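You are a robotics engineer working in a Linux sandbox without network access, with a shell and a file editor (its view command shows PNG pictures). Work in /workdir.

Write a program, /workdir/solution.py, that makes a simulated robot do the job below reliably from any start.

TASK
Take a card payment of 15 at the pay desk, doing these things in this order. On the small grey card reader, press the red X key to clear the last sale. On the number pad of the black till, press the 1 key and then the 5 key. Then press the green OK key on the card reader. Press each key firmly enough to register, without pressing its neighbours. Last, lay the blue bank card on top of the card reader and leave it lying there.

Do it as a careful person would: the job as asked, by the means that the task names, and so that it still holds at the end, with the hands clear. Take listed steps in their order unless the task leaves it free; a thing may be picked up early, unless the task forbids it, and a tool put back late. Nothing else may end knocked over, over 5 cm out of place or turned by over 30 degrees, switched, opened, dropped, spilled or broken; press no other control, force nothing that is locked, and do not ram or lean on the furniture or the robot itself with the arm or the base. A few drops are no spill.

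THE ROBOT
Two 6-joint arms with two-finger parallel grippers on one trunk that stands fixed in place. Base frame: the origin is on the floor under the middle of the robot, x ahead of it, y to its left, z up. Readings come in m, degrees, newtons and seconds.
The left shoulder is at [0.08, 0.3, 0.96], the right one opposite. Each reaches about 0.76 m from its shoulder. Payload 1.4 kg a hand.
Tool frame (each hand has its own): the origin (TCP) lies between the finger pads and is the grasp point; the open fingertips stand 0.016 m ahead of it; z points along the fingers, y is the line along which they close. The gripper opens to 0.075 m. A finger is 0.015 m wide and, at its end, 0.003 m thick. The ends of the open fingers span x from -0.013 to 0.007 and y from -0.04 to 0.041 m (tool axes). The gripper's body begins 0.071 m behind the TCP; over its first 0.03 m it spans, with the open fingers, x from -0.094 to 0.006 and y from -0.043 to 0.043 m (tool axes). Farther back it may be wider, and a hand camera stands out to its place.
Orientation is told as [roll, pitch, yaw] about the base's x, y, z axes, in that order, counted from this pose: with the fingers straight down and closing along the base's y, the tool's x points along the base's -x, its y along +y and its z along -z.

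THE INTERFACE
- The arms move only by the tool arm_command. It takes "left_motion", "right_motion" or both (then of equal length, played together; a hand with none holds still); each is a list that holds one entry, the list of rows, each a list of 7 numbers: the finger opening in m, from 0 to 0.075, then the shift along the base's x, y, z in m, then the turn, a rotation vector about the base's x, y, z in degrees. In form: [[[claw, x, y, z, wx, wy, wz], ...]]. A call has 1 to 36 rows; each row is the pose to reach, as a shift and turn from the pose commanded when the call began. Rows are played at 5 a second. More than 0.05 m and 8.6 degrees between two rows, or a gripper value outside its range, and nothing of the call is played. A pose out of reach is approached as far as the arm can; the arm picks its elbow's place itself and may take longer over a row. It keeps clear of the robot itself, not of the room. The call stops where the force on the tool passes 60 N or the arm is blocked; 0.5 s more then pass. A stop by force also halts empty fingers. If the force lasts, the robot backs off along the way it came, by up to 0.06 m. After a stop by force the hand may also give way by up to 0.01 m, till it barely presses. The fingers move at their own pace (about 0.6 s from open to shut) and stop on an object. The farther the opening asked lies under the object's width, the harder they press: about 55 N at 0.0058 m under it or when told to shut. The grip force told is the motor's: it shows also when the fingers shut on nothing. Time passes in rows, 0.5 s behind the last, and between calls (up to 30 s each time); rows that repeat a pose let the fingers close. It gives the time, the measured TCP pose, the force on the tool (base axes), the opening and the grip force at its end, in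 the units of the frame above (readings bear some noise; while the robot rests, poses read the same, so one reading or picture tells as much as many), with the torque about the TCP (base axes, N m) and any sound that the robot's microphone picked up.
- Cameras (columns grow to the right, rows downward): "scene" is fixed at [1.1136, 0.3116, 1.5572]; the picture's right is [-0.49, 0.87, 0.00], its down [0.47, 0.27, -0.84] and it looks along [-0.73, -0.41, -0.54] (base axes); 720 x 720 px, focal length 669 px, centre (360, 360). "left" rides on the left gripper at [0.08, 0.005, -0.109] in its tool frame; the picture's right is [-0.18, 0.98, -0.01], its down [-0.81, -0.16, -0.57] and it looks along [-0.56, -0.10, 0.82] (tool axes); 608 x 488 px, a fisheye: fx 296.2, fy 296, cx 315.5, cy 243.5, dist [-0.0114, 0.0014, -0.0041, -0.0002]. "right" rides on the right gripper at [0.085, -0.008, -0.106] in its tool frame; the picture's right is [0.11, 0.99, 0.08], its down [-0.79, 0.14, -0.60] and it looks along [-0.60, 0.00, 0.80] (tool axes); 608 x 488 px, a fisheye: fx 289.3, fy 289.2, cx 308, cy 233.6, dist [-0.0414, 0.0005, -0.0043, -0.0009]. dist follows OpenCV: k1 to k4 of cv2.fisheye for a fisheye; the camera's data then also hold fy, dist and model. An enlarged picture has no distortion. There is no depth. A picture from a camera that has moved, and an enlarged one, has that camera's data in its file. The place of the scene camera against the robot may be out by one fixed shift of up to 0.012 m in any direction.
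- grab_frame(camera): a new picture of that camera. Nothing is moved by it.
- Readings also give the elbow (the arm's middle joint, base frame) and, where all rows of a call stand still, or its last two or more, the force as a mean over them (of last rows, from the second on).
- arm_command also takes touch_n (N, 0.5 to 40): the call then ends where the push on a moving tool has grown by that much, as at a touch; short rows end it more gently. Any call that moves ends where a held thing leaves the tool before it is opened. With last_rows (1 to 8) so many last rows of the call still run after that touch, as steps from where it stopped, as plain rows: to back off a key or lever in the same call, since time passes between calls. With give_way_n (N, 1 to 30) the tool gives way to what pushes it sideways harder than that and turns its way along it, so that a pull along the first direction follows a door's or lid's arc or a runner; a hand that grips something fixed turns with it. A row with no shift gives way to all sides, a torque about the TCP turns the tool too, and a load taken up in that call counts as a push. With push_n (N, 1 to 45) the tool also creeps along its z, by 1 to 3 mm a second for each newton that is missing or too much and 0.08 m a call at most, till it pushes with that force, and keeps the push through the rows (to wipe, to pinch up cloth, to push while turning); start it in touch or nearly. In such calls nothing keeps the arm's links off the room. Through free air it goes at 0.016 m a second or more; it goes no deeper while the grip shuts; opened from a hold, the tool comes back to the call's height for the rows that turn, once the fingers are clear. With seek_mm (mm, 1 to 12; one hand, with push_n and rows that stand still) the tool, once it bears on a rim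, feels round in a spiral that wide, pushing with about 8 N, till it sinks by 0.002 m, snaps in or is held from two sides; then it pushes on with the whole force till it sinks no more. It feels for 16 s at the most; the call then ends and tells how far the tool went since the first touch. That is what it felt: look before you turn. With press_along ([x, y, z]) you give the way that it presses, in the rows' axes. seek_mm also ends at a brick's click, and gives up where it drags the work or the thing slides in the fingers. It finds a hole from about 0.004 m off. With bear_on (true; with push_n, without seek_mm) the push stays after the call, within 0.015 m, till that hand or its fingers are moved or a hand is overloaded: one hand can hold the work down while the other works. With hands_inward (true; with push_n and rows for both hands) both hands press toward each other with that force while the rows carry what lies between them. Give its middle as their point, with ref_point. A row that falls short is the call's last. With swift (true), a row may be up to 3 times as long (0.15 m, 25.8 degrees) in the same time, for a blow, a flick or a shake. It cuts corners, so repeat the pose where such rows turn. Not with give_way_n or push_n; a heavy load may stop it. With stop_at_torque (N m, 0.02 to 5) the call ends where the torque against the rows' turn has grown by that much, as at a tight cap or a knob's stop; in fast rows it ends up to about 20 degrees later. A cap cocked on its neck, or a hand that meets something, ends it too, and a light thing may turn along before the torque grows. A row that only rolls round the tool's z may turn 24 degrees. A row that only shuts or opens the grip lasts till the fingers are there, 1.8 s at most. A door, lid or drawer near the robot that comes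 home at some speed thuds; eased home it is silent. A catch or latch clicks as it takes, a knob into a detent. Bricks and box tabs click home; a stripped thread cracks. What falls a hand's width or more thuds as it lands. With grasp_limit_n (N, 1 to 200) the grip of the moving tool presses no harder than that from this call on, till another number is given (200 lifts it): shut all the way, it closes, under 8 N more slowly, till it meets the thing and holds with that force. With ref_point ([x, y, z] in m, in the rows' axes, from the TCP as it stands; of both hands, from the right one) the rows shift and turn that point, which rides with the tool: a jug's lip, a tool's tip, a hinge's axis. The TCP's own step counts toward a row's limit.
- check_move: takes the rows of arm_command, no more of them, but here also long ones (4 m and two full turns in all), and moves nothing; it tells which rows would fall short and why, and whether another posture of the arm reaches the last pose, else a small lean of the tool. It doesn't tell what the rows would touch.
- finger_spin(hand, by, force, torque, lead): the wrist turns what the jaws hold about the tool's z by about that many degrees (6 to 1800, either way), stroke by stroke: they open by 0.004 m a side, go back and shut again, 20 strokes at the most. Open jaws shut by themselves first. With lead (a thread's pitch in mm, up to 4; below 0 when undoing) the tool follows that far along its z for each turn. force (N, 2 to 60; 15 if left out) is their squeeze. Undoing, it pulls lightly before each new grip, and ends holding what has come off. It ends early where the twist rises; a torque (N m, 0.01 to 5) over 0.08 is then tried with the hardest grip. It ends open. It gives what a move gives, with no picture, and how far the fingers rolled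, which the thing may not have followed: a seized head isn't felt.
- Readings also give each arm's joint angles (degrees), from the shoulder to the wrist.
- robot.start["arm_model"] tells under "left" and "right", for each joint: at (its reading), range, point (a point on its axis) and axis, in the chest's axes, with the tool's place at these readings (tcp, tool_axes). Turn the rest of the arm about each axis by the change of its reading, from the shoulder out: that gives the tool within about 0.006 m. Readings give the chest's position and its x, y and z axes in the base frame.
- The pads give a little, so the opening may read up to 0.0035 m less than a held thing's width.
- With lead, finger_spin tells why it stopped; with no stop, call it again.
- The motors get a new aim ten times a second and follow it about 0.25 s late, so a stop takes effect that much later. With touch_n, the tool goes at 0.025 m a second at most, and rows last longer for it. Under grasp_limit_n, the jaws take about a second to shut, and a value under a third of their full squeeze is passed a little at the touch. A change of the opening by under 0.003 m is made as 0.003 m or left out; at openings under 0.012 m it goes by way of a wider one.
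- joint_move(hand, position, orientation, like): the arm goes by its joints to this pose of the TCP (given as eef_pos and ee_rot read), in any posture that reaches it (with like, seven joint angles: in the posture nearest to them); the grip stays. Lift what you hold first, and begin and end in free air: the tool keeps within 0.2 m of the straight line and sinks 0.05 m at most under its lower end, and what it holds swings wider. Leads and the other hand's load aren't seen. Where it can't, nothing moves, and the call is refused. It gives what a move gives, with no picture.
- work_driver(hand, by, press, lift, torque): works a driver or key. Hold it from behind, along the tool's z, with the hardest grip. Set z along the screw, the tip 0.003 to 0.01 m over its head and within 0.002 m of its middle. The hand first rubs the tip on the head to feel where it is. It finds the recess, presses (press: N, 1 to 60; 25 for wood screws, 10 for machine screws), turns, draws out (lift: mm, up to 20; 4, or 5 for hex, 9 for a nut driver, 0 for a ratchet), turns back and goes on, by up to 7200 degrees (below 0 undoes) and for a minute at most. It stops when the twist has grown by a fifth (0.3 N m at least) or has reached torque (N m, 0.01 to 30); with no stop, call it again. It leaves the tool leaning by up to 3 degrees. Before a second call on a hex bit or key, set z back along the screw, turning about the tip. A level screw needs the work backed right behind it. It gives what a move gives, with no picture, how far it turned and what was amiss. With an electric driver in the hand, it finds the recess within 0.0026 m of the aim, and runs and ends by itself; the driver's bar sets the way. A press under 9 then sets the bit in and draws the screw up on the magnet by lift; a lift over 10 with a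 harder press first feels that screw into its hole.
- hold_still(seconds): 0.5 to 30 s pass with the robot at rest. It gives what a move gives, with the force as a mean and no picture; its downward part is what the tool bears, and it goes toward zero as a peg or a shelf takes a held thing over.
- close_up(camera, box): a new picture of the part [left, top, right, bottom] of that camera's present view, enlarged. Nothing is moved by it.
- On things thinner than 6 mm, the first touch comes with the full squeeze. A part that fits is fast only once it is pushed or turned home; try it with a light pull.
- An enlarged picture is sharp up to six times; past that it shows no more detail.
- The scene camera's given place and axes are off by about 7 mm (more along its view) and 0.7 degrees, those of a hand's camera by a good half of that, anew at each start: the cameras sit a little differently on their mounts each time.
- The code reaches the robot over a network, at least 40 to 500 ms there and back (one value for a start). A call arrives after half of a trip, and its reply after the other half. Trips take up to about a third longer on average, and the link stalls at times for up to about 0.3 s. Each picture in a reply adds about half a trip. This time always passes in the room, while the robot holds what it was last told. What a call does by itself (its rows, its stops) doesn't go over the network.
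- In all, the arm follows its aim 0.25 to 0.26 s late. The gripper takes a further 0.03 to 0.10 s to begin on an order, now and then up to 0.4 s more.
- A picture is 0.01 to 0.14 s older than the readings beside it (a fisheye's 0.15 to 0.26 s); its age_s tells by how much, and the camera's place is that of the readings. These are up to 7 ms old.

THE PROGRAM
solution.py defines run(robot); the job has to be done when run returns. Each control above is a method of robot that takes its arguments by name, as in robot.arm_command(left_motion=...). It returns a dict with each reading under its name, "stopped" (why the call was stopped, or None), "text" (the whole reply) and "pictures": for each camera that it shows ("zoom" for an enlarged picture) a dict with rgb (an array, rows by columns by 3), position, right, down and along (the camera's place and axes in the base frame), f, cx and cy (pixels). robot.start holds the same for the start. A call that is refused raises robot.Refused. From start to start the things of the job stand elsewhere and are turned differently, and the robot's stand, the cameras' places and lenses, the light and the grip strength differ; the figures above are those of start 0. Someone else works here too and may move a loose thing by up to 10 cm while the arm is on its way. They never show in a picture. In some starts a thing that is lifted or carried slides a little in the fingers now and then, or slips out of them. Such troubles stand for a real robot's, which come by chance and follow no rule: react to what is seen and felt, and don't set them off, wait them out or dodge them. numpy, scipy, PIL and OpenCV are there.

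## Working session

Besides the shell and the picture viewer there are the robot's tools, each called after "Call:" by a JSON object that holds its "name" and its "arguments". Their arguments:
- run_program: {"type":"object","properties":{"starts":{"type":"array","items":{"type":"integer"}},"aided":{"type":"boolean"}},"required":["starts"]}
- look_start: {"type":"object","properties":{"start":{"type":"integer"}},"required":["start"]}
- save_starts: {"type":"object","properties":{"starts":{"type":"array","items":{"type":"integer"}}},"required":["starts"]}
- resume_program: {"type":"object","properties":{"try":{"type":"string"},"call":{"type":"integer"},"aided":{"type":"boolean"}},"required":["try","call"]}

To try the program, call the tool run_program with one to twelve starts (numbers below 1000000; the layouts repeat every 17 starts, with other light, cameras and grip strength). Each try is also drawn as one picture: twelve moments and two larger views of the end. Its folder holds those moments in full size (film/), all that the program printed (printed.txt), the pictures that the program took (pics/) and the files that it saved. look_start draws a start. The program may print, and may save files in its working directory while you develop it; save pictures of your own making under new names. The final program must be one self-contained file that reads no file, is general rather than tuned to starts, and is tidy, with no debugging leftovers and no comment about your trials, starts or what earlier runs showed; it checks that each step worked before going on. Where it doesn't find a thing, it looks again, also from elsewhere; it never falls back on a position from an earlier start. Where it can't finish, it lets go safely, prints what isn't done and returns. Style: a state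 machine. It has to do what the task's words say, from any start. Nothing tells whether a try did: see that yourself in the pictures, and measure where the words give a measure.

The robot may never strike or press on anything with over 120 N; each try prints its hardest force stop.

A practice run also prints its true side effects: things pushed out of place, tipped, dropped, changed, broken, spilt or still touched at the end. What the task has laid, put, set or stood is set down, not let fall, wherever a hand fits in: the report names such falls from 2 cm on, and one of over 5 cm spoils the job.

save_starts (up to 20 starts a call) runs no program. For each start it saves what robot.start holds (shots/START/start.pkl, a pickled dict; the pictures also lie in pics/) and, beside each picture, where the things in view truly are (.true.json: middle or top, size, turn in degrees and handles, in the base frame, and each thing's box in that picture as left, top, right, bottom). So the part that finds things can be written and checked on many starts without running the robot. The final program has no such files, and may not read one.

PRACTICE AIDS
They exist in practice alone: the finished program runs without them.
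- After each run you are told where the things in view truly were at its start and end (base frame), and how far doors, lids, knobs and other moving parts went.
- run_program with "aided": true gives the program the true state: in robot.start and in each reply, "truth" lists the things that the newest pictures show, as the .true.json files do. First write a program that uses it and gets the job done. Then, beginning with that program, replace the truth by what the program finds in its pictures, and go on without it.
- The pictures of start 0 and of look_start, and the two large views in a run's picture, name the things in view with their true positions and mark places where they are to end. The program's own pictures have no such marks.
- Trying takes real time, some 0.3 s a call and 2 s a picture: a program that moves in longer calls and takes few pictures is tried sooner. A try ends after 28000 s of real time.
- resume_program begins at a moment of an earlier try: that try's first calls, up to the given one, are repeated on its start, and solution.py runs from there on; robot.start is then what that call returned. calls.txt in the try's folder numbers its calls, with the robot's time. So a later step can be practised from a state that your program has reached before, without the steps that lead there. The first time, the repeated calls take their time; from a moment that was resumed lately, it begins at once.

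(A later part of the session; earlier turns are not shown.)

```bash
cd /workdir && awk '/== SLIDE_CARD/{f=1} f' runs/016_start1/log.txt | grep 'push\|missed\|stroke\|held\|film\|!!' | cut -c1-125 | head -44; echo; awk '/== SLIDE_CARD/{f=1} f' runs/016_start19/log.txt | grep 'push\|missed\|stroke\|held\|film\|!!' | cut -c1-125; echo; grep 'held\|film\|!!' runs/016_start0/log.txt | cut -c1-125 | sed -n '1,5p;16,28p'
```

```text
 48.6 missed by [-0.8  7.5  0.6] 0.66
 48.6 push 7.03 at [193.6  23.5] 75 point (43-19j) way (-27-48j) turn -9.58
 59.7 stroke end [ 0.9 -0.5  2.5] [-9.8 -5.   0. ]
 63.4 missed by [12.5 -6.5  1. ] -3.75
 63.4 push 6.52 at [174.3 -24.2] 62 point (43-19j) way (-37-41j) turn -9.58
 73.5 stroke end [-0.3 -1.5  1.9] [-5.9 -3.5  0. ]
 76.6 missed by [  8.6 -10.4   0.5] -3.86
 76.6 push 5.38 at [142.6 -67.6] 48 point -27j way (-49+26j) turn -13.25
 86.2 stroke end [-1.1  0.2  1.4] [-3.8  1.9  0. ]
 89.5 missed by [6.9 7.7 0.6] 1.38
 89.5 push 4.25 at [104.7 -29.4] 36 point -27j way (-42+35j) turn -13.25
 99.0 stroke end [ 0.4 -0.1  0.5] [-1.7  1.1  0. ]
102.4 missed by [ 3.6  4.  -1.2] 6.81
102.4 push 3.43 at [75.3 -1.8] 28 point -27j way (-37+41j) turn -13.25
110.7 stroke end [ 1.2 -0.6  2. ] [0. 0. 0.]
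114.0 missed by [4.2 3.3 0. ] 6.57
114.0 push 2.95 at [49.8 -0.1] 22 point (-15-27j) way (-11+10j) turn -10.03
123.1 stroke end [-1.3  0.2  1.1] [-2.4  0.4  0. ]
126.4 missed by [2.4 5.1 0.2] 1.05
126.4 push 2.44 at [45.7 -0.2] 12 point (43-9j) way (-32-7j) turn -7.41
136.4 stroke end [-3.6 -0.4  1.1] [-2.7  0.1  0. ]
139.7 missed by [-4.6 -4.8  0.4] 1.51
150.2   film v22 in hand [ -0.2 -26.7  19.3] on reader [-226.  -212.1    0.5] -65 reader [449.  65.]
155.1   film v23 in hand [-0.4 16.6 33.1] on reader [-231.4 -201.4    0.5] -64 reader [449.  65.]
157.2   film v24 in hand [-0.5 16.8 33. ] on reader [-231.4 -201.4    0.5] -64 reader [449.  65.]
158.9   held 0.0 46.1 46.2 in hand [ 0.  17.3 33.6] dip 42 lag [-0.3  0.2  0.1]
158.9 !! Trouble while picking up the card: the fingers hold nothing
167.8 missed by [-2.2 -1.  -0.1] 0.21
167.8 push 1.87 at [22.  0.] 8 point -27j way (-12+16j) turn -7.98
177.6 stroke end [-2.3  2.   1.6] [-2.5  1.4  0. ]
180.9 missed by [4.2 6.2 1. ] 6.61
191.3   film v31 in hand [ -0.5 -24.4  21.1] on reader [-250.1 -211.1    0.5] -65 reader [449.  65.]
196.2   film v32 in hand [-0.2 15.  34.6] on reader [-255.6 -200.3    0.5] -64 reader [449.  65.]
198.6   film v33 in hand [-0.8 14.8 34.7] on reader [-255.6 -200.3    0.5] -64 reader [449.  65.]
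200.1   held 0.0 46.0 46.4 in hand [-0.1 15.2 34.5] dip 40 lag [-0.3 -0.2 -0.9]
200.1 !! Trouble while picking up the card: the fingers hold nothing
209.4 missed by [-2.5 -1.1 -0.9] 0.19
209.4 push 1.88 at [31.   0.1] 8 point (43-9j) way (-18-7j) turn -7.68
219.2 stroke end [-6.5 -0.9  1.2] [-3.1 -0.5  0. ]
222.6 missed by [-7.3  2.2  0.8] -1.08
234.1   film v40 in hand [ -0.1 -22.3  23.3] on reader [-247.5 -223.     0.5] -73 reader [449.  65.]
239.5   film v41 in hand [ 1.2  2.7 30.1] on reader [-250.5 -210.1   12.5] -73 reader [449.  65.]
241.7   film v42 in hand [ 0.9 -3.  32.5] on reader [-252.4 -205.5   16.5] -73 reader [449.  65.]
243.3   held 0.0 59.0 45.7 in hand [ 2.3 -0.2 32.8] dip 33 lag [4.  0.5 8. ]

 75.2 missed by [2.1 3.  1.3] 0.92
 75.2 push 3.83 at [131.   -6.1] -19 point (43+9j) way (-52+18j) turn 12.32
 87.0 stroke end [ 1.5 -1.   1.8] [-8.4  4.9  0. ]
 90.9 missed by [0.7 4.5 1.2] -5.58
 90.9 push 2.83 at [79.3 -1. ] -13 point (43-19j) way (-41+36j) turn 4.25
105.1 stroke end [-4.2  1.7  1. ] [-7.8  4.9  0. ]
109.0 missed by [ -5.8 -10.8   0.2] -10.27
109.0 push 2.12 at [29.5 -0.2] -20 point (43+19j) way (-19+21j) turn 18.32
121.4 stroke end [-1.9  0.9  0.7] [-6.5  4.6  0. ]
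125.4 missed by [-5.1 -5.3 -0.3] -3.33
138.2   film v18 in hand [-0.7 25.2 22. ] on reader [317.9 -19.4   0.5] 8 reader [631.  98.]
143.8   film v19 in hand [-0.3 -0.7 28.7] on reader [302.6 -20.4  13.5] 8 reader [631.  98.]
146.7   film v20 in hand [ 0.4  5.1 31.3] on reader [296.8 -21.9  17.5] 7 reader [631.  98.]
149.1   held 0.0 52.3 37.4 in hand [ 1.5  1.8 32.8] dip 36 lag [ 4.7 -1.2  9.2]
151.6   film v21 in hand [-0.3  0.7 32. ] on reader [275.5 -27.6  44.5] 7 reader [631.  98.]
162.3   held 0.0 51.9 37.4 in hand [ 1.1  1.1 34.5] dip 19 lag [ 0.4 -0.9  5. ]
162.3   film v23 in hand [ 1.1  1.1 34.5] on reader [ 3.3 -8.4 53.5] 1 reader [631.  98.]
164.7   film v24 in hand [ 1.8 -3.9 35.1] on reader [ 4.3 -8.2 48.5] 2 reader [631.  98.]
168.0   film v25 in hand [ 4.6 -1.4 36.3] on reader [ 7.4 -8.4 37.5] 3 reader [631.  98.]
171.0   film v26 in hand [ 3.4 13.5 63.7] on reader [ 7.4 -8.4 37.5] 3 reader [631.  98.]
184.6 !! The payment is taken and the card lies on the card reader.

126.1   film v18 in hand [ -0.3 -27.6  18.3] on reader [165.8 158.5   0.5] -81 reader [488.  27.]
130.8   film v19 in hand [ 1.5 19.6 34.5] on reader [167.7 143.6   0.5] -82 reader [488.  27.]
133.0   film v20 in hand [ 1.7 18.8 34.3] on reader [167.7 143.6   0.5] -82 reader [488.  27.]
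134.3   held 0.0 42.1 42.4 in hand [ 2.  19.5 34.4] dip 44 lag [-0.4  0.6 -1.8]
134.3 !! Trouble while picking up the card: the fingers hold nothing
240.7   film v45 in hand [-1.5 21.9 23.5] on reader [162.9 163.1   0.5] -74 reader [488.  27.]
244.9   film v46 in hand [ 0.9 -2.4 28.5] on reader [166.  152.5  13.5] -75 reader [488.  27.]
247.1   film v47 in hand [ 0.8  3.1 31.4] on reader [166.9 147.6  16.5] -75 reader [488.  27.]
248.6   held 0.0 54.9 42.5 in hand [ 1.5  1.1 31.8] dip 32 lag [ 3.3 -0.5  7.1]
250.8   film v48 in hand [ 0.3  0.3 31.9] on reader [170.9 121.8  44.5] -75 reader [488.  27.]
262.8   held 0.0 53.9 42.5 in hand [ 5.8  0.9 33.5] dip 20 lag [0.6 0.8 4.8]
262.8   film v50 in hand [ 5.8  0.9 33.5] on reader [ 20.9 -23.5  50.5] 32 reader [488.  27.]
264.3   film v51 in hand [ 6.9 -4.7 35.3] on reader [ 20.9 -23.5  44.5] 33 reader [488.  27.]
266.3   film v52 in hand [38.1 -9.4 31.6] on reader [ 44.9 -42.2  27.5] -5 reader [488.  27.]
268.4   film v53 in hand [ 92.5 -23.7  42.8] on reader [ 94.9 -69.2   0.5] -22 reader [488.  27.]
281.7 !! Trouble while checking that the card lies on the card reader: the card does not show on the card reader
379.5   film v69 in hand [ 0.  21.  22.5] on reader [119.7 154.7   0.5] -61 reader [488.  27.]
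384.1   film v70 in hand [-0.3 -3.  30.5] on reader [125.3 141.5  13.5] -61 reader [488.  27.]
```

```bash
cd /workdir && ls && wc -l src/*.py dev/*.py && cat dev/build.sh && cat src/10_base.py src/50_arm.py
```

```text
__pycache__
dev
pics
runs
shots
solution.py
src
start0
   207 src/10_base.py
    57 src/20_fingers.py
   200 src/30_keypads.py
   187 src/40_card.py
    71 src/50_arm.py
   176 src/60_hand.py
   220 src/70_plans.py
    90 src/75_push.py
   397 src/80_job.py
    67 dev/base0.py
    52 dev/dbg.py
    18 dev/fing.py
    50 dev/fing2.py
    20 dev/geo.py
    34 dev/lib.py
    19 dev/m.py
    31 dev/rect0.py
     6 dev/show.py
    17 dev/t1.py
    12 dev/t10.py
    14 dev/t2.py
     8 dev/t3.py
    21 dev/t4.py
    13 dev/t5.py
    27 dev/t6.py
    13 dev/t7.py
    13 dev/t8.py
    13 dev/t9.py
    16 dev/tile.py
     9 dev/views.py
    47 dev/x1.py
    29 dev/x2.py
    31 dev/x3.py
    40 dev/x4.py
    27 dev/x5.py
    29 dev/x6.py
  2281 total
#!/bin/sh
cd /workdir
if [ "$1" = final ]; then cat src/*.py | grep -v 'DEBUG\[' > solution.py
else cat src/*.py dev/dbg.py > solution.py; [ -n "$1" ] && echo "$1" >> solution.py; fi
python3 -m py_compile solution.py
"""Take a card payment of 15 at the pay desk.

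A state machine (Payment) presses X on the card reader, 1 and 5 on the till and OK on the reader, each until
the key is heard to click. It then slides the bank card part way over the counter's edge, takes it by its
faces, lays it on the reader and looks whether it lies there.

The arms' readings are not exact enough for the keys, so each thing is measured again with the camera of the
hand that is about to touch it, and that camera is calibrated against its own fingertips.
"""
from collections import Counter
from contextlib import suppress
from dataclasses import dataclass
from enum import Enum
from itertools import product

import cv2
import numpy as np
from scipy import ndimage
from scipy.interpolate import RegularGridInterpolator
from scipy.optimize import least_squares
from scipy.spatial import KDTree
from scipy.spatial.transform import Rotation

UP = np.array([0.0, 0.0, 1.0])


class Failure(Exception):
    """A step did not work."""


# ---------------------------------------------------------------- geometry

def rot(axis, degrees):
    c, s = np.cos(np.radians(degrees)), np.sin(np.radians(degrees))
    return np.array({"x": [[1, 0, 0], [0, c, -s], [0, s, c]],
                     "y": [[c, 0, s], [0, 1, 0], [-s, 0, c]],
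                     "z": [[c, -s, 0], [s, c, 0], [0, 0, 1]]}[axis])


def from_rotvec(degrees):
    return Rotation.from_rotvec(degrees, degrees=True).as_matrix()


def to_rotvec(matrix):
    return Rotation.from_matrix(matrix).as_rotvec(degrees=True)


def norm(v):
    return np.linalg.norm(v, axis=-1)


def unit(v):
    return v / np.maximum(norm(v), 1e-12)[..., None]


def heading(v):
    return np.degrees(np.arctan2(v[1], v[0]))


def wrap(degrees, period=360):
    return (degrees + period / 2) % period - period / 2


def plane_grid(box, step):
    """Points of the plane z = 0 inside box (x0, x1, y0, y1), as rows by columns."""
    x0, x1, y0, y1 = box
    x, y = np.meshgrid(x0 + step * np.arange(round((x1 - x0) / step) + 1),
                       y0 + step * np.arange(round((y1 - y0) / step) + 1))
    return np.stack([x, y, np.zeros_like(x)], -1)


@dataclass
class Pose:
    p: np.ndarray
    R: np.ndarray

    def __call__(self, points):
        return np.asarray(points, float) @ self.R.T + self.p

    def __matmul__(self, other):
        return Pose(self(other.p), self.R @ other.R)

    def local(self, points):
        return (np.asarray(points, float) - self.p) @ self.R

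    def inverse(self):
        return Pose(-self.p @ self.R, self.R.T)

    def shifted(self, by):
        return Pose(self.p + by, self.R)

    def turned(self, turn, about):
        return Pose(about + turn @ (self.p - about), turn @ self.R)

    @property
    def yaw(self):
        return heading(self.R[:, 0])


def upright(p, yaw):
    return Pose(np.array(p, float), rot("z", yaw))


# ---------------------------------------------------------------- pictures

class View:
    """A picture with its camera. For a hand camera, tip is the pose of that hand's fingertips."""

    def __init__(self, picture):
        self.rgb = np.ascontiguousarray(picture["rgb"]).astype(np.float32)
        axes = np.column_stack([picture[k] for k in ("right", "down", "along")])
        self.camera = Pose(np.array(picture["position"], float), Rotation.from_matrix(axes).as_matrix())
        self.focal = np.array([picture["f"], picture.get("fy", picture["f"])], float)
        self.centre = np.array([picture["cx"], picture["cy"]], float) - 0.5
        self.fisheye = np.array(picture["dist"], float) if picture.get("model") == "fisheye" else None
        self.size = np.array(self.rgb.shape[1::-1])
        self.tip = None
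        self.opening = 0.0

    def _bend(self, angle):
        return np.polyval([*self.fisheye[::-1], 1.0], angle ** 2)

    def project(self, points):
        c = self.camera.local(points)
        if self.fisheye is None:
            scale = 1 / np.maximum(c[..., 2], 1e-4)
        else:
            radius = np.maximum(norm(c[..., :2]), 1e-9)
            angle = np.minimum(np.arctan2(radius, c[..., 2]), 1.5)
            scale = angle * self._bend(angle) / radius
        return c[..., :2] * scale[..., None] * self.focal + self.centre

    def rays(self, pixels):
        xy = (np.asarray(pixels, float) - self.centre) / self.focal
        if self.fisheye is not None:
            angle = radius = np.clip(norm(xy), 1e-9, 1.25)
            for _ in range(6):
                angle = radius / self._bend(angle)
            xy = unit(xy) * np.tan(np.minimum(angle, 1.5))[..., None]
        return unit(np.concatenate([xy, np.ones_like(xy[..., :1])], -1)) @ self.camera.R.T

    def hit(self, pixels, point, normal=UP):
        """Where the rays of these pixels meet the plane through point."""
        rays = self.rays(pixels)
        reach = ((point - self.camera.p) @ normal) / np.minimum(rays @ normal, -1e-3)
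        return self.camera.p + rays * reach[..., None]

    def sees(self, points):
        """Which points lie inside the picture and are not hidden by the camera's own hand."""
        pixels = self.project(points)
        seen = np.all((pixels > 1) & (pixels < self.size - 2), axis=-1)
        if self.fisheye is not None:
            seen &= norm((pixels - self.centre) / self.focal) < 1.0
        if self.tip is not None:
            seen &= ~hidden_by_hand(self.tip.local(self.camera.p), self.tip.local(points), self.opening)
        return seen

    def box_round(self, points, margin):
        """The square part of the picture that holds these points, with a margin in metres."""
        pixels = np.clip(self.project(points).reshape(-1, 2), 0, self.size)
        half = np.ptp(pixels, axis=0).max() / 2 + self.focal[0] * margin / norm(points - self.camera.p).mean()
        half = np.clip(half, 55, 170)
        middle = np.clip((pixels.min(0) + pixels.max(0)) / 2, half, self.size - half)
        return [int(round(value)) for value in (*(middle - half), *(middle + half))]

    def colours(self, pixels, image=None):
        pixels = pixels.astype(np.float32)
        return cv2.remap(self.rgb if image is None else image, pixels[..., 0], pixels[..., 1],
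                         cv2.INTER_LINEAR, borderMode=cv2.BORDER_REPLICATE)

    def sample(self, points, image=None):
        return self.colours(self.project(points), image)


def log_grey(rgb):
    return np.log(rgb.mean(-1) + 12)


def blur(image, sigma):
    return cv2.GaussianBlur(image, (0, 0), sigma)


def blobs(mask, least):
    """The pixels (column, row) of each patch of a mask with at least that area, largest first."""
    count, labels, stats, _ = cv2.connectedComponentsWithStats(mask.astype(np.uint8))
    for i in sorted(range(1, count), key=lambda i: -stats[i, 4]):
        x, y, w, h, area = stats[i]
        if area >= least:
            yield np.argwhere(labels[y:y + h, x:x + w] == i)[:, ::-1] + [x, y]


def within_reach(point):
    return 0.2 < point[0] < 0.95 and -0.7 < point[1] < 0.85


def fit_pose(misses, guess, middle, noise, tilt_doubt=4.0):
    """The pose near the guess for which misses(pose), in metres, are least."""
    def pose(x):
        return guess.turned(from_rotvec(x[3:]), middle).shifted(x[:3])

    def residuals(x):
        return np.r_[misses(pose(x)).ravel() / noise, x[:3] / 0.05, x[3:5] / tilt_doubt, x[5] / 30]

    return pose(least_squares(residuals, np.zeros(6), loss="soft_l1", x_scale=[0.001] * 3 + [1] * 3,
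                              max_nfev=40).x)


# ---------------------------------------------------------------- arm kinematics
# Joints, in degrees: base yaw, shoulder, elbow, wrist pitch, wrist yaw, roll.

ARM_BASE = {"left": np.array([0.06, 0.3, 0.96]), "right": np.array([0.06, -0.3, 0.96])}
JOINT_AXES = "zyyyzx"
LINKS = np.array([[0.02, 0, 0], [0, 0, 0.264], [0.245, 0, 0.06], [0.074, 0, 0], [0, 0, 0],
                  [0.1663 + TIP_AHEAD, 0, -0.044]])
JOINT_ZERO = np.array([0, 0, 90, 0, 0, 0])
JOINT_LOW = np.array([-100, -60, 32, -85, -82, -113])
JOINT_HIGH = np.array([100, 105, 168, 85, 82, 113])
POINTING_AHEAD = rot("y", 90)
POINTING_DOWN = rot("y", 180)


def joint_frames(side, joints):
    """The frame at each joint, then the tip frame."""
    frames, p, R = [], ARM_BASE[side], np.eye(3)
    for axis, angle, link in zip(JOINT_AXES, joints - JOINT_ZERO, LINKS):
        R = R @ rot(axis, angle)
        frames.append(Pose(p, R))
        p = p + R @ link
    return frames + [Pose(p, R @ POINTING_AHEAD)]


def forward(side, joints):
    return joint_frames(side, joints)[-1]


def inverse(side, tip):
    """Joints for a tip pose; beyond reach the elbow comes out straight, which reachable() rejects."""
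    R = tip.R @ POINTING_AHEAD.T
    wrist = tip.p - R @ LINKS[5] - ARM_BASE[side]
    base = heading(wrist)
    R, wrist = rot("z", -base) @ R, rot("z", -base) @ wrist
    pitch, roll = heading((R[0, 0], -R[2, 0])), heading((R[1, 1], -R[1, 2]))
    yaw = np.degrees(np.arcsin(np.clip(R[1, 0], -1, 1)))
    span = wrist - LINKS[0] - rot("y", pitch) @ LINKS[3]
    upper, fore = norm(LINKS[1]), norm(LINKS[2])
    bend = np.arccos(np.clip((span @ span - upper ** 2 - fore ** 2) / (2 * upper * fore), -1, 1))
    shoulder = heading(span[::-2]) - heading((upper + fore * np.cos(bend), fore * np.sin(bend)))
    elbow = np.degrees(bend) + heading(LINKS[2][::2])
    return np.array([base, shoulder, elbow, wrap(pitch - shoulder - elbow + 90), yaw, roll])


def reachable(joints, margin=0.0):
    return bool(np.all(joints > JOINT_LOW + margin) and np.all(joints < JOINT_HIGH - margin))


def jacobian(side, joints):
    """Shift of the tip for each radian of each joint, one joint a row."""
    *frames, tip = joint_frames(side, joints)
    return np.array([np.cross(f.R[:, "xyz".index(axis)], tip.p - f.p) for f, axis in zip(frames, JOINT_AXES)])


def attitude(bearing, dip, roll):
    """Tool axes with the fingers toward bearing and dip below level; at roll 0 the camera is beneath them."""
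    return rot("z", bearing) @ rot("y", dip) @ rot("x", roll) @ POINTING_AHEAD


def arm_spheres(side, joints, opening):
    """Middles and radii of spheres that cover the arm from 0.03 m behind the fingertips to the elbow."""
    frames = joint_frames(side, joints)
    hand = [(x, y * (opening / 2 + finger_thickness(back)), -back, 0)
            for back, far in ((0.03, -0.04), (0.065, -0.094)) for x in (FINGER_FACE, far) for y in (-1, 1)]
    hand += [(x, y, -0.098, 0.014) for x in (-0.004, -0.044, -0.084) for y in (-0.04, 0, 0.04)]
    hand += [(-0.044, 0, -0.14, 0.032), (-0.044, 0, -0.19, 0.038), (0.04, 0, -0.14, 0.012), (0.088, 0, -0.136, 0.02)]
    hand = np.array(hand)
    arm = [frames[3]([0.074, 0, 0.07]), frames[3].p, frames[2]([0.12, 0, 0.06]), frames[2].p]
    return np.vstack([frames[-1](hand[:, :3]), arm]), np.r_[hand[:, 3], 0.045, 0.042, 0.035, 0.05]
```

```bash
cd /workdir && cat src/60_hand.py src/70_plans.py
```

```text
# ---------------------------------------------------------------- one hand

STIFFNESS = np.array([80.0, 80.0, 80.0, 40.0, 10.0, 10.0])      # N m a radian
FRICTION_LAG = np.array([0.2, 0.7, 0.55, 0.45, 0.3, 0.3])       # degrees, until the true lag is learnt
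OFFSET_DOUBT = np.array([0.4, 1.5, 1.5, 2.5, 2.5, 2.5])          # degrees
COUNTER_HEIGHT = 0.9                                            # a counter's usual height, refined by sight


class Hand:
    """One arm with its gripper and camera."""

    def __init__(self, robot, side):
        self.robot, self.side = robot, side
        self.readings = robot.start
        self.claw = min(self.opening, 0.075)
        self.command = inverse(side, self.read_tip)
        self.lag = np.array([-FRICTION_LAG, FRICTION_LAG])
        self.offsets = np.zeros(6)
        self.sightings = []
        self.clicks = 0
        self.load = np.zeros((0, 3))        # outermost points of what it carries, in its tip frame
        self.camera_shift = np.zeros(3)
        self.lens = View(robot.start["pictures"][side])
        self.lens.camera = self.read_tip.inverse() @ self.lens.camera

    def reading(self, name):
        return np.array(self.readings[f"{self.side}_{name}"], float)

    @property
    def opening(self):
        return float(self.reading("grip_width"))

    @property
    def read_tip(self):
        R = Rotation.from_euler("xyz", self.reading("ee_rot"), degrees=True).as_matrix() @ POINTING_DOWN
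        return Pose(self.reading("eef_pos") + TIP_AHEAD * R[:, 2], R)

    @property
    def joints(self):
        return inverse(self.side, self.read_tip) + self.offsets

    @property
    def tip(self):
        return forward(self.side, self.joints)

    def look(self, at=None, margin=0.02):
        """The camera's whole view, or an enlarged one of some points."""
        if at is None:
            view = View(self.robot.grab_frame(camera=self.side)["pictures"][self.side])
        else:
            box = self.lens.box_round(self.tip.local(at), margin)
            view = View(self.robot.close_up(camera=self.side, box=box)["pictures"]["zoom"])
        view.tip, view.opening = self.tip, self.opening
        view.camera = view.tip @ (self.read_tip.inverse() @ view.camera).shifted(self.camera_shift)
        DEBUG['view'](view)
        return view

    def learn(self, thing):
        """Learn the joints' reading errors from a thing seen upright on the counter. Returns its better pose."""
        def residuals(x):
            seen = [forward(self.side, joints + x[:6]) @ local for joints, local in self.sightings]
            misses = np.array([[*np.degrees(pose.R[:2, 2]) / 0.7, (pose.p[2] - x[6]) / 0.0025] for pose in seen])
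            misses /= (1 + (norm(misses)[:, None] / 3) ** 2) ** 0.3
            return np.r_[misses.ravel(), x[:6] / OFFSET_DOUBT, (x[6] - COUNTER_HEIGHT) / 0.01]

        self.sightings.append((self.joints - self.offsets, self.tip.inverse() @ thing))
        self.offsets = least_squares(residuals, np.r_[self.offsets, COUNTER_HEIGHT],
                                     x_scale=[1] * 6 + [0.005], max_nfev=6).x[:6]
        return self.tip @ self.sightings[-1][1]

    def play(self, commands, claws):
        """Play rows of joint commands and openings."""
        tcp = [0, 0, -TIP_AHEAD]
        for first in range(0, len(commands), 36):
            part = commands[first:first + 36]
            start, *poses = [forward(self.side, joints) for joints in (self.command, *part)]
            rows = [np.r_[claw, pose(tcp) - start(tcp), to_rotvec(pose.R @ start.R.T)].tolist()
                    for pose, claw in zip(poses, claws[first:])]
            self.readings = self.robot.arm_command(**{f"{self.side}_motion": [rows]})
            self.command, self.claw = part[-1], rows[-1][0]
            self.clicks += self.readings["text"].count("click")
            DEBUG['told'](self)
            if self.readings["stopped"]:
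                self.command = inverse(self.side, self.read_tip) + self.lag.mean(0)
                raise Failure(f"the {self.side} arm was stopped: {self.readings['stopped']}")

    def steps(self, start, end, speed):
        """Rows from one set of joint angles to the next, at a speed of the fingertips in m/s."""
        change = np.abs(end - start)
        a, b, c = (forward(self.side, joints) for joints in (start, (start + end) / 2, end))
        way = 2 * max(norm(b.p - a.p), norm(c.p - b.p))
        turn = change[0] + abs((end - start)[1:4].sum()) + change[4] + change[5]
        count = max(way / (0.2 * speed), turn / min(70 * speed, 8.0), change.max() / 8.0, 1)
        return list(np.linspace(start, end, int(np.ceil(count)) + 1)[1:])

    def lead(self, start, end):
        """How far the commands have to lead the joints on this move to make up for their friction."""
        share = np.clip(0.5 + (end - start) / 0.6, 0, 1)
        return (1 - share) * self.lag[0] + share * self.lag[1]

    def follow(self, path, speed, forces=(0, 0, 0), claw=None):
        """Go through joint angles, the fingertips pressing with a force at each, the claw easing to an opening."""
        forces = np.broadcast_to(forces, (len(path), 3))
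        commands, last = [self.command], self.joints
        for joints, force in zip(path, forces):
            push = np.degrees(jacobian(self.side, joints) @ force / STIFFNESS)
            commands += self.steps(commands[-1], joints - self.offsets + self.lead(last, joints) + push, speed)
            change, last = joints - last, joints
        claws = list(np.linspace(self.claw, self.claw if claw is None else claw, len(commands)))
        self.play(commands[1:] + commands[-1:], claws[1:] + claws[-1:])
        if not forces[-1].any():
            lag = np.clip(self.command + self.offsets - self.joints, -3 * FRICTION_LAG, 3 * FRICTION_LAG)
            self.lag += 0.25 * np.array([change < -0.25, change > 0.25]) * (lag - self.lag)

    def line(self, start, goal):
        """Joint angles along the straight line between two poses."""
        turn = to_rotvec(goal.R @ start.R.T)
        count = int(np.ceil(max(norm(goal.p - start.p) / 0.015, norm(turn) / 6, 1)))
        path = [inverse(self.side, Pose(start.p + share * (goal.p - start.p), from_rotvec(share * turn) @ start.R))
                for share in np.arange(1, count + 1) / count]
        if not reachable(path[-1] - self.offsets, -3):
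            raise Failure(f"the {self.side} arm cannot reach the place")
        return path

    def move(self, goal, speed=0.06, claw=None):
        self.follow(self.line(self.tip, goal), speed, claw=claw)

    def lift(self, height):
        """Raise the fingertips straight up, leaving the wrist as it is."""
        path = [self.joints]
        for _ in range(4):
            turns = np.linalg.lstsq(jacobian(self.side, path[-1])[:3].T, height / 4 * UP, rcond=0.05)[0]
            path.append(np.clip(path[-1] + np.r_[np.degrees(turns), 0, 0, 0],
                                JOINT_LOW + self.offsets - 2, JOINT_HIGH + self.offsets + 2))
        self.follow(path[1:], 0.08)

    def settle(self, goal, speed=0.04):
        """Move to a pose, and correct until the readings agree with it."""
        for _ in range(3):
            self.move(goal, speed)
            if norm((self.tip.p - goal.p) / [0.0018, 0.0018, 0.0035]) < 1:
                break

    def push(self, contact, normal, force):
        """Press on a key and come off it again. Tells whether it clicked."""
        def at(*heights):
            return [inverse(self.side, contact.shifted(height * normal)) for height in heights]

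        clicks = self.clicks
        with suppress(Failure):
            self.follow(at(0.002, -0.002, -0.003), 0.06, np.outer([0, 0, -force], normal))
        DEBUG['pressed'](self, contact, normal)
        with suppress(Failure):
            self.follow(at(-0.002, 0.012, 0.03), 0.08)
        return self.clicks > clicks

    def stroke(self, first, last):
        """Set the fingertips down, draw them along with a light pressure until they have arrived, and lift them."""
        force, free = -2 * UP, np.zeros(3)
        self.move(first.shifted(0.01 * UP))
        path = self.line(first, last)
        self.follow([inverse(self.side, first)] * 3 + path, 0.03, [free] + [force] * (len(path) + 2))
        aim = last
        for _ in range(2):
            missing = (last.p - self.tip.p) * [1, 1, 0]
            if 0.002 < norm(missing) < 0.02:
                path, aim = self.line(aim, aim.shifted(missing)), aim.shifted(missing)
                self.follow(path, 0.02, force)
        DEBUG['log']('stroke end', (self.tip.p - last.p) * 1000, (aim.p - last.p) * 1000)
        lift = self.line(self.tip, self.tip.shifted(0.03 * UP - 0.006 * unit(last.p - first.p)))
        self.follow([self.joints] * 2 + lift, 0.06, [force] + [free] * (len(lift) + 1))

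    def grip(self, claw):
        self.play([self.command] * 3, [claw] * 3)


# ---------------------------------------------------------------- the desk, and plans for the hands

COUNTER_SOLIDS = [(0, 0.8, -1.5, 1.5, 0, 0), (-0.3, 0, -1.5, 1.5, -0.03, -0.03)]    # top, and open drawers
GRIP_DEPTH = 0.014      # how far the fingertips reach over the card's end
GRIP_OPENING = 0.032
LAY_OPENING = 0.05
HELD_CARD = np.array([[x, 0, 2 * CARD_HALF[0] - 0.01] for x in (-CARD_HALF[1], CARD_HALF[1])])     # its far corners


def solid_distance(points, pose, solids):
    x, y, z = np.moveaxis(pose.local(points), -1, 0)
    distances = []
    for x0, x1, y0, y1, h0, h1 in solids:
        beyond = np.stack([np.maximum(x0 - x, x - x1), np.maximum(y0 - y, y - y1),
                           z - np.interp(y, (y0, y1), (h0, h1))], -1)
        distances.append(norm(np.maximum(beyond, 0)) + np.minimum(beyond.max(-1), 0))
    return np.min(distances, 0)


def shortfall(value, wanted, scale):
    return (np.maximum(wanted - value, 0) / scale) ** 2


class Desk:
    """What is known of the pay desk, and the planning that needs it."""

    def __init__(self):
        self.height = COUNTER_HEIGHT
        self.edge = None
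        self.places = {}
        self.clutter = np.zeros((0, 3))
        self.shunned = []       # hand poses from which a look or a press has failed

    @property
    def top(self):
        """The edge's frame at the counter's height; until the edge is seen, as near as it could be."""
        if self.edge is None:
            return upright([0.2, 0, self.height], 0)
        return upright([*self.edge.p[:2], self.height], self.edge.yaw)

    def device_distance(self, points):
        return np.min([solid_distance(points, self.places[device], device.solids)
                       if device in self.places else np.ones(np.shape(points)[:-1]) for device in (READER, TILL)], 0)

    def clearance(self, hand, joints, opening, ahead=()):
        """The gap between the desk's things and the arm, what its shut fingers carry, and any points ahead."""
        middles, radii = arm_spheres(hand.side, joints, opening)
        ahead = np.reshape([*ahead, *(hand.load if opening == 0 else ())], (-1, 3))
        middles = np.vstack([middles, forward(hand.side, joints)(ahead)])
        gaps = np.minimum(solid_distance(middles, self.top, COUNTER_SOLIDS), self.device_distance(middles))
        return (gaps - np.r_[radii, np.zeros(len(ahead))]).min()

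    def strain(self, hand, pose, opening):
        """How awkward a pose is: near the arm's limits or near the desk's things."""
        joints = inverse(hand.side, pose)
        read = joints - hand.offsets
        if not reachable(read, 1):
            return np.inf
        gap = self.clearance(hand, joints, opening)
        if gap < 0.004:
            return np.inf
        return (shortfall(gap, 0.03, 0.012) + shortfall(read[2], 58, 14) + (joints[4] / 60) ** 2
                + shortfall(np.minimum(read - JOINT_LOW, JOINT_HIGH - read), 6, 4).sum())

    def cheapest(self, hand, options, opening=0.0):
        """Of options (cost, poses of the hand), the cheapest once their strain is added."""
        best = (np.inf, None)
        for cost, poses in sorted(options, key=lambda option: option[0]):
            if cost >= best[0]:
                break
            if reachable(inverse(hand.side, poses[0]) - hand.offsets):
                cost += max(self.strain(hand, pose, opening) for pose in poses)
                cost += sum(5 * np.exp(-(norm(to_rotvec(poses[0].R @ bad.R.T)) / 35) ** 2
                                       - (norm(poses[0].p - bad.p) / 0.1) ** 2) for bad in self.shunned)
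                best = min(best, (cost, poses), key=lambda option: option[0])
        return best

    def choose(self, hand, options, opening=0.0):
        cost, poses = self.cheapest(hand, options, opening)
        if poses is None:
            raise Failure(f"the {hand.side} arm finds no posture for it")
        DEBUG['log']('plan', round(cost, 1), inverse(hand.side, poses[0]))
        return poses

    def route(self, hand, goal):
        """Joint angles that lead to a pose, raised as far as it takes to pass over the desk's things."""
        def gap(joints):
            return self.clearance(hand, joints, hand.claw, [np.zeros(3)])

        start, end = hand.joints, inverse(hand.side, goal)
        wanted = min(gap(start), gap(end), 0.04) - 0.004
        best = (-np.inf, None)
        for lift in (0, 4, 8, 14, 22):
            raised = [np.maximum(joints - [0, 0.3 * lift, lift, 0, 0, 0], JOINT_LOW + 1) for joints in (start, end)]
            path = raised + [end] if lift else [end]
            least = min(gap(joints) for a, b in zip([start] + path, path) for joints in np.linspace(a, b, 12))
            best = max(best, (least, path), key=lambda option: option[0])
            if least >= wanted:
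                break
        if best[0] < min(wanted, 0.005):
            raise Failure(f"the {hand.side} arm finds no free way")
        return best[1]

    def grasps(self, hand, step=2):
        """A function that gives the options for taking the card, each with the cost of laying it afterwards."""
        laying = {roll: min(self.cheapest(hand, lay_options(self.places[READER], roll), LAY_OPENING)[0], 30)
                  for roll in (-90, 90)}
        return lambda card: [(cost + laying[roll] - min(laying.values()), poses)
                             for roll in laying for cost, poses in grasp_options(card, roll, step)]


def attitudes(hand, point, dips, rolls=range(-120, 121, 15), swings=range(-45, 46, 15)):
    bearing = heading(point - ARM_BASE[hand.side])
    return (attitude(bearing + swing, dip, roll) for swing, dip, roll in product(swings, dips, rolls))


def touching(point, R, normal=UP):
    """The pose in which the shut fingertips touch a point of a surface."""
    return Pose(point - R @ (np.clip(-4 * normal @ R, -1, 1) * [0.0042, 0.0018, 0]), R)


def lookout_options(hand, point, normal=UP):
    """Poses, well clear of a point, from which the hand's camera has a good view of it."""
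    for R in attitudes(hand, point, range(30, 81, 10), range(-120, 121, 30), (-30, 0, 30)):
        for height, back in product((0.09, 0.15), (0.0, 0.06)):
            pose = Pose(point + height * UP - back * R[:, 2], R)
            eye = pose(hand.lens.camera.p)
            ray = unit(point - eye)
            beside_fingers = (ray - unit(pose.p - eye)) @ R[:, 0]
            yield (shortfall(-ray @ normal, 0.9, 0.15) + shortfall(beside_fingers, 0.2, 0.1) + 3 * (0.15 - height)
                   + shortfall(ray @ R @ hand.lens.camera.R[:, 2], 0.88, 0.05)), [pose]


def overlook_options(top, y):
    """Poses from which the left camera sees the counter round y, from its front to its back."""
    for inward, height, bearing, dip in product((0, 0.3, 0.6, 1), (0.2, 0.17), range(-60, 61, 15), (60, 64, 68, 72)):
        side = y + inward * (ARM_BASE["left"][1] - y)
        x = max(top([0.02, top.local([0.35, side, 0])[1], 0])[0], 0.31)
        yield (abs(bearing) / 30 + (72 - dip) / 10 + abs(side - y) / 0.05 + (0.2 - height) / 0.02,
               [Pose(np.array([x, side, top.p[2] + height]), attitude(bearing, dip, 0))])


def poor_view(hand, pose, device, body):
    """How badly the hand's camera sees a keypad from a pose: hidden by the fingers, or at a slant."""
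    pad = body @ device.pad
    keys = pad([device.key(label) for label in device.keys])
    shown = (~hidden_by_hand(hand.lens.camera.p, pose.local(keys), 0.0)).mean()
    return shortfall(shown, 1, 0.25) + shortfall(unit(pose(hand.lens.camera.p) - keys.mean(0)) @ pad.R[:, 2], 0.8, 0.12)


def press_options(hand, device, body, label):
    """Poses with one corner of the fingertips on a key, and above it with the other keys in view."""
    pad = body @ device.pad
    normal, key = pad.R[:, 2], pad(device.key(label))
    for R in attitudes(hand, key, range(30, 86, 5)):
        tilt, lean = -normal @ R[:, 0], np.degrees(np.arccos(np.clip(-normal @ R[:, 2], -1, 1)))
        if 0.12 < tilt < 0.7 and lean < 58:
            pose = touching(key, R, normal)
            cost = (lean / 35) ** 2 + ((tilt - 0.36) / 0.18) ** 2
            yield cost + poor_view(hand, pose.shifted(0.02 * normal), device, body), [pose, pose.shifted(0.06 * normal)]


def hover_options(hand, card):
    """Poses just beyond the card from which the hand's camera sees all of it."""
    for R, height in product(attitudes(hand, card.p, range(45, 81, 5), (-30, 0, 30), (-20, 0, 20)), (0.045, 0.08)):
        pose = Pose(card.p + height * UP - 0.025 * unit(R[:, 0] * [1, 1, 0]), R)
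        yield ((R[2, 0] + 0.3) / 0.25) ** 2 + (R[2, 1] / 0.2) ** 2 + 20 * height, [pose]


def stroke_options(hand, start, end):
    """Poses that draw the lower rim of the shut fingertips over the counter from one point to another."""
    for R in attitudes(hand, (start + end) / 2, range(40, 81, 5), range(-60, 61, 20), (-30, -15, 0, 15, 30)):
        if 0.15 < -R[2, 0] < 0.75:
            first, last = (Pose(point - FINGER_FACE * R[:, 0], R) for point in (start, end))
            yield ((R[2, 0] + 0.3) / 0.25) ** 2 + (R[2, 1] / 0.2) ** 2, [first, last, first.shifted(0.03 * UP)]


def upper_side(R):
    """The direction in which the upper finger opens."""
    return R[:, 1] * np.sign(R[2, 1])


def grasp_options(card, roll, step):
    """Poses with the card's overhanging end (toward its -x) between the fingers, and short of that."""
    for dip in range(28, 53, step):
        R = card.R @ attitude(0, dip, roll)
        middle = card([GRIP_DEPTH / 2 - CARD_HALF[0], 0, -0.0015])
        pose = Pose(middle + GRIP_DEPTH / 2 * (R[:, 2] @ card.R[:, 0]) * R[:, 2], R)
        yield ((dip - 28) / 12) ** 2, [pose, pose.shifted(0.025 * UP - 0.03 * R[:, 2])]


def lowering_poses(card, R):
    """Poses with the held card's far end just over its place, the lower finger under its near end, and clear of it."""
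    low = Pose(card([-CARD_HALF[0], 0, 0]) + GRIP_DEPTH * R[:, 2], R)
    along, _, up = R[:, 2] @ card.R
    hold, release = (low.shifted(lift * upper_side(R)) for lift in (0.004 - 2 * CARD_HALF[0] * up / along, 0.016))
    return [hold, release, release.shifted(-0.03 * card.R[:, 0])]


def lay_options(reader, roll):
    """Poses for lowering the card across the reader, with its near end standing out over the reader's side."""
    for side, skew, dip in product((1, -1), range(-45, 46, 5), (14, 18, 22, 26, 32)):
        cos, sin = np.cos(np.radians(skew)), np.sin(np.radians(skew))
        inside = (CARD_HALF[0] - GRIP_DEPTH) * cos - FINGER_FACE * abs(sin) - 0.005
        up_slope = 0.025 - CARD_HALF[1] * cos - CARD_HALF[0] * max(side * sin, -0.6 * side * sin)
        card = reader @ DECK @ upright([side * (inside - READER_HALF[0]), up_slope, 0], skew + 180 * (side < 0))
        yield (skew / 18) ** 2 + ((dip - 14) / 8) ** 2, lowering_poses(card, card.R @ attitude(0, dip, roll))


def carry_options(hand, hold, reader):
    """Poses like hold, but with the card clear above the reader and the reader's keys in view."""
    ahead = unit(hold.R[:, 2] * [1, 1, 0])
    for swing, dip, roll in product((-20, 0, 20), (0, 10, 20, 30), range(-60, 61, 20)):
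        R = rot("z", swing) @ from_rotvec(dip * np.cross(UP, ahead)) @ hold.R @ rot("z", roll)
        least = max(reader.p[2] + 0.075 - (hold.p + HELD_CARD @ R.T)[:, 2].min(), 0.025)
        for lift, back in product((least, least + 0.03), (0, 0.03)):
            pose = Pose(hold.p + lift * UP - back * ahead, R)
            yield poor_view(hand, pose, READER, reader) + (norm(to_rotvec(R @ hold.R.T)) / 35) ** 2 + lift / 0.06, [pose]
```

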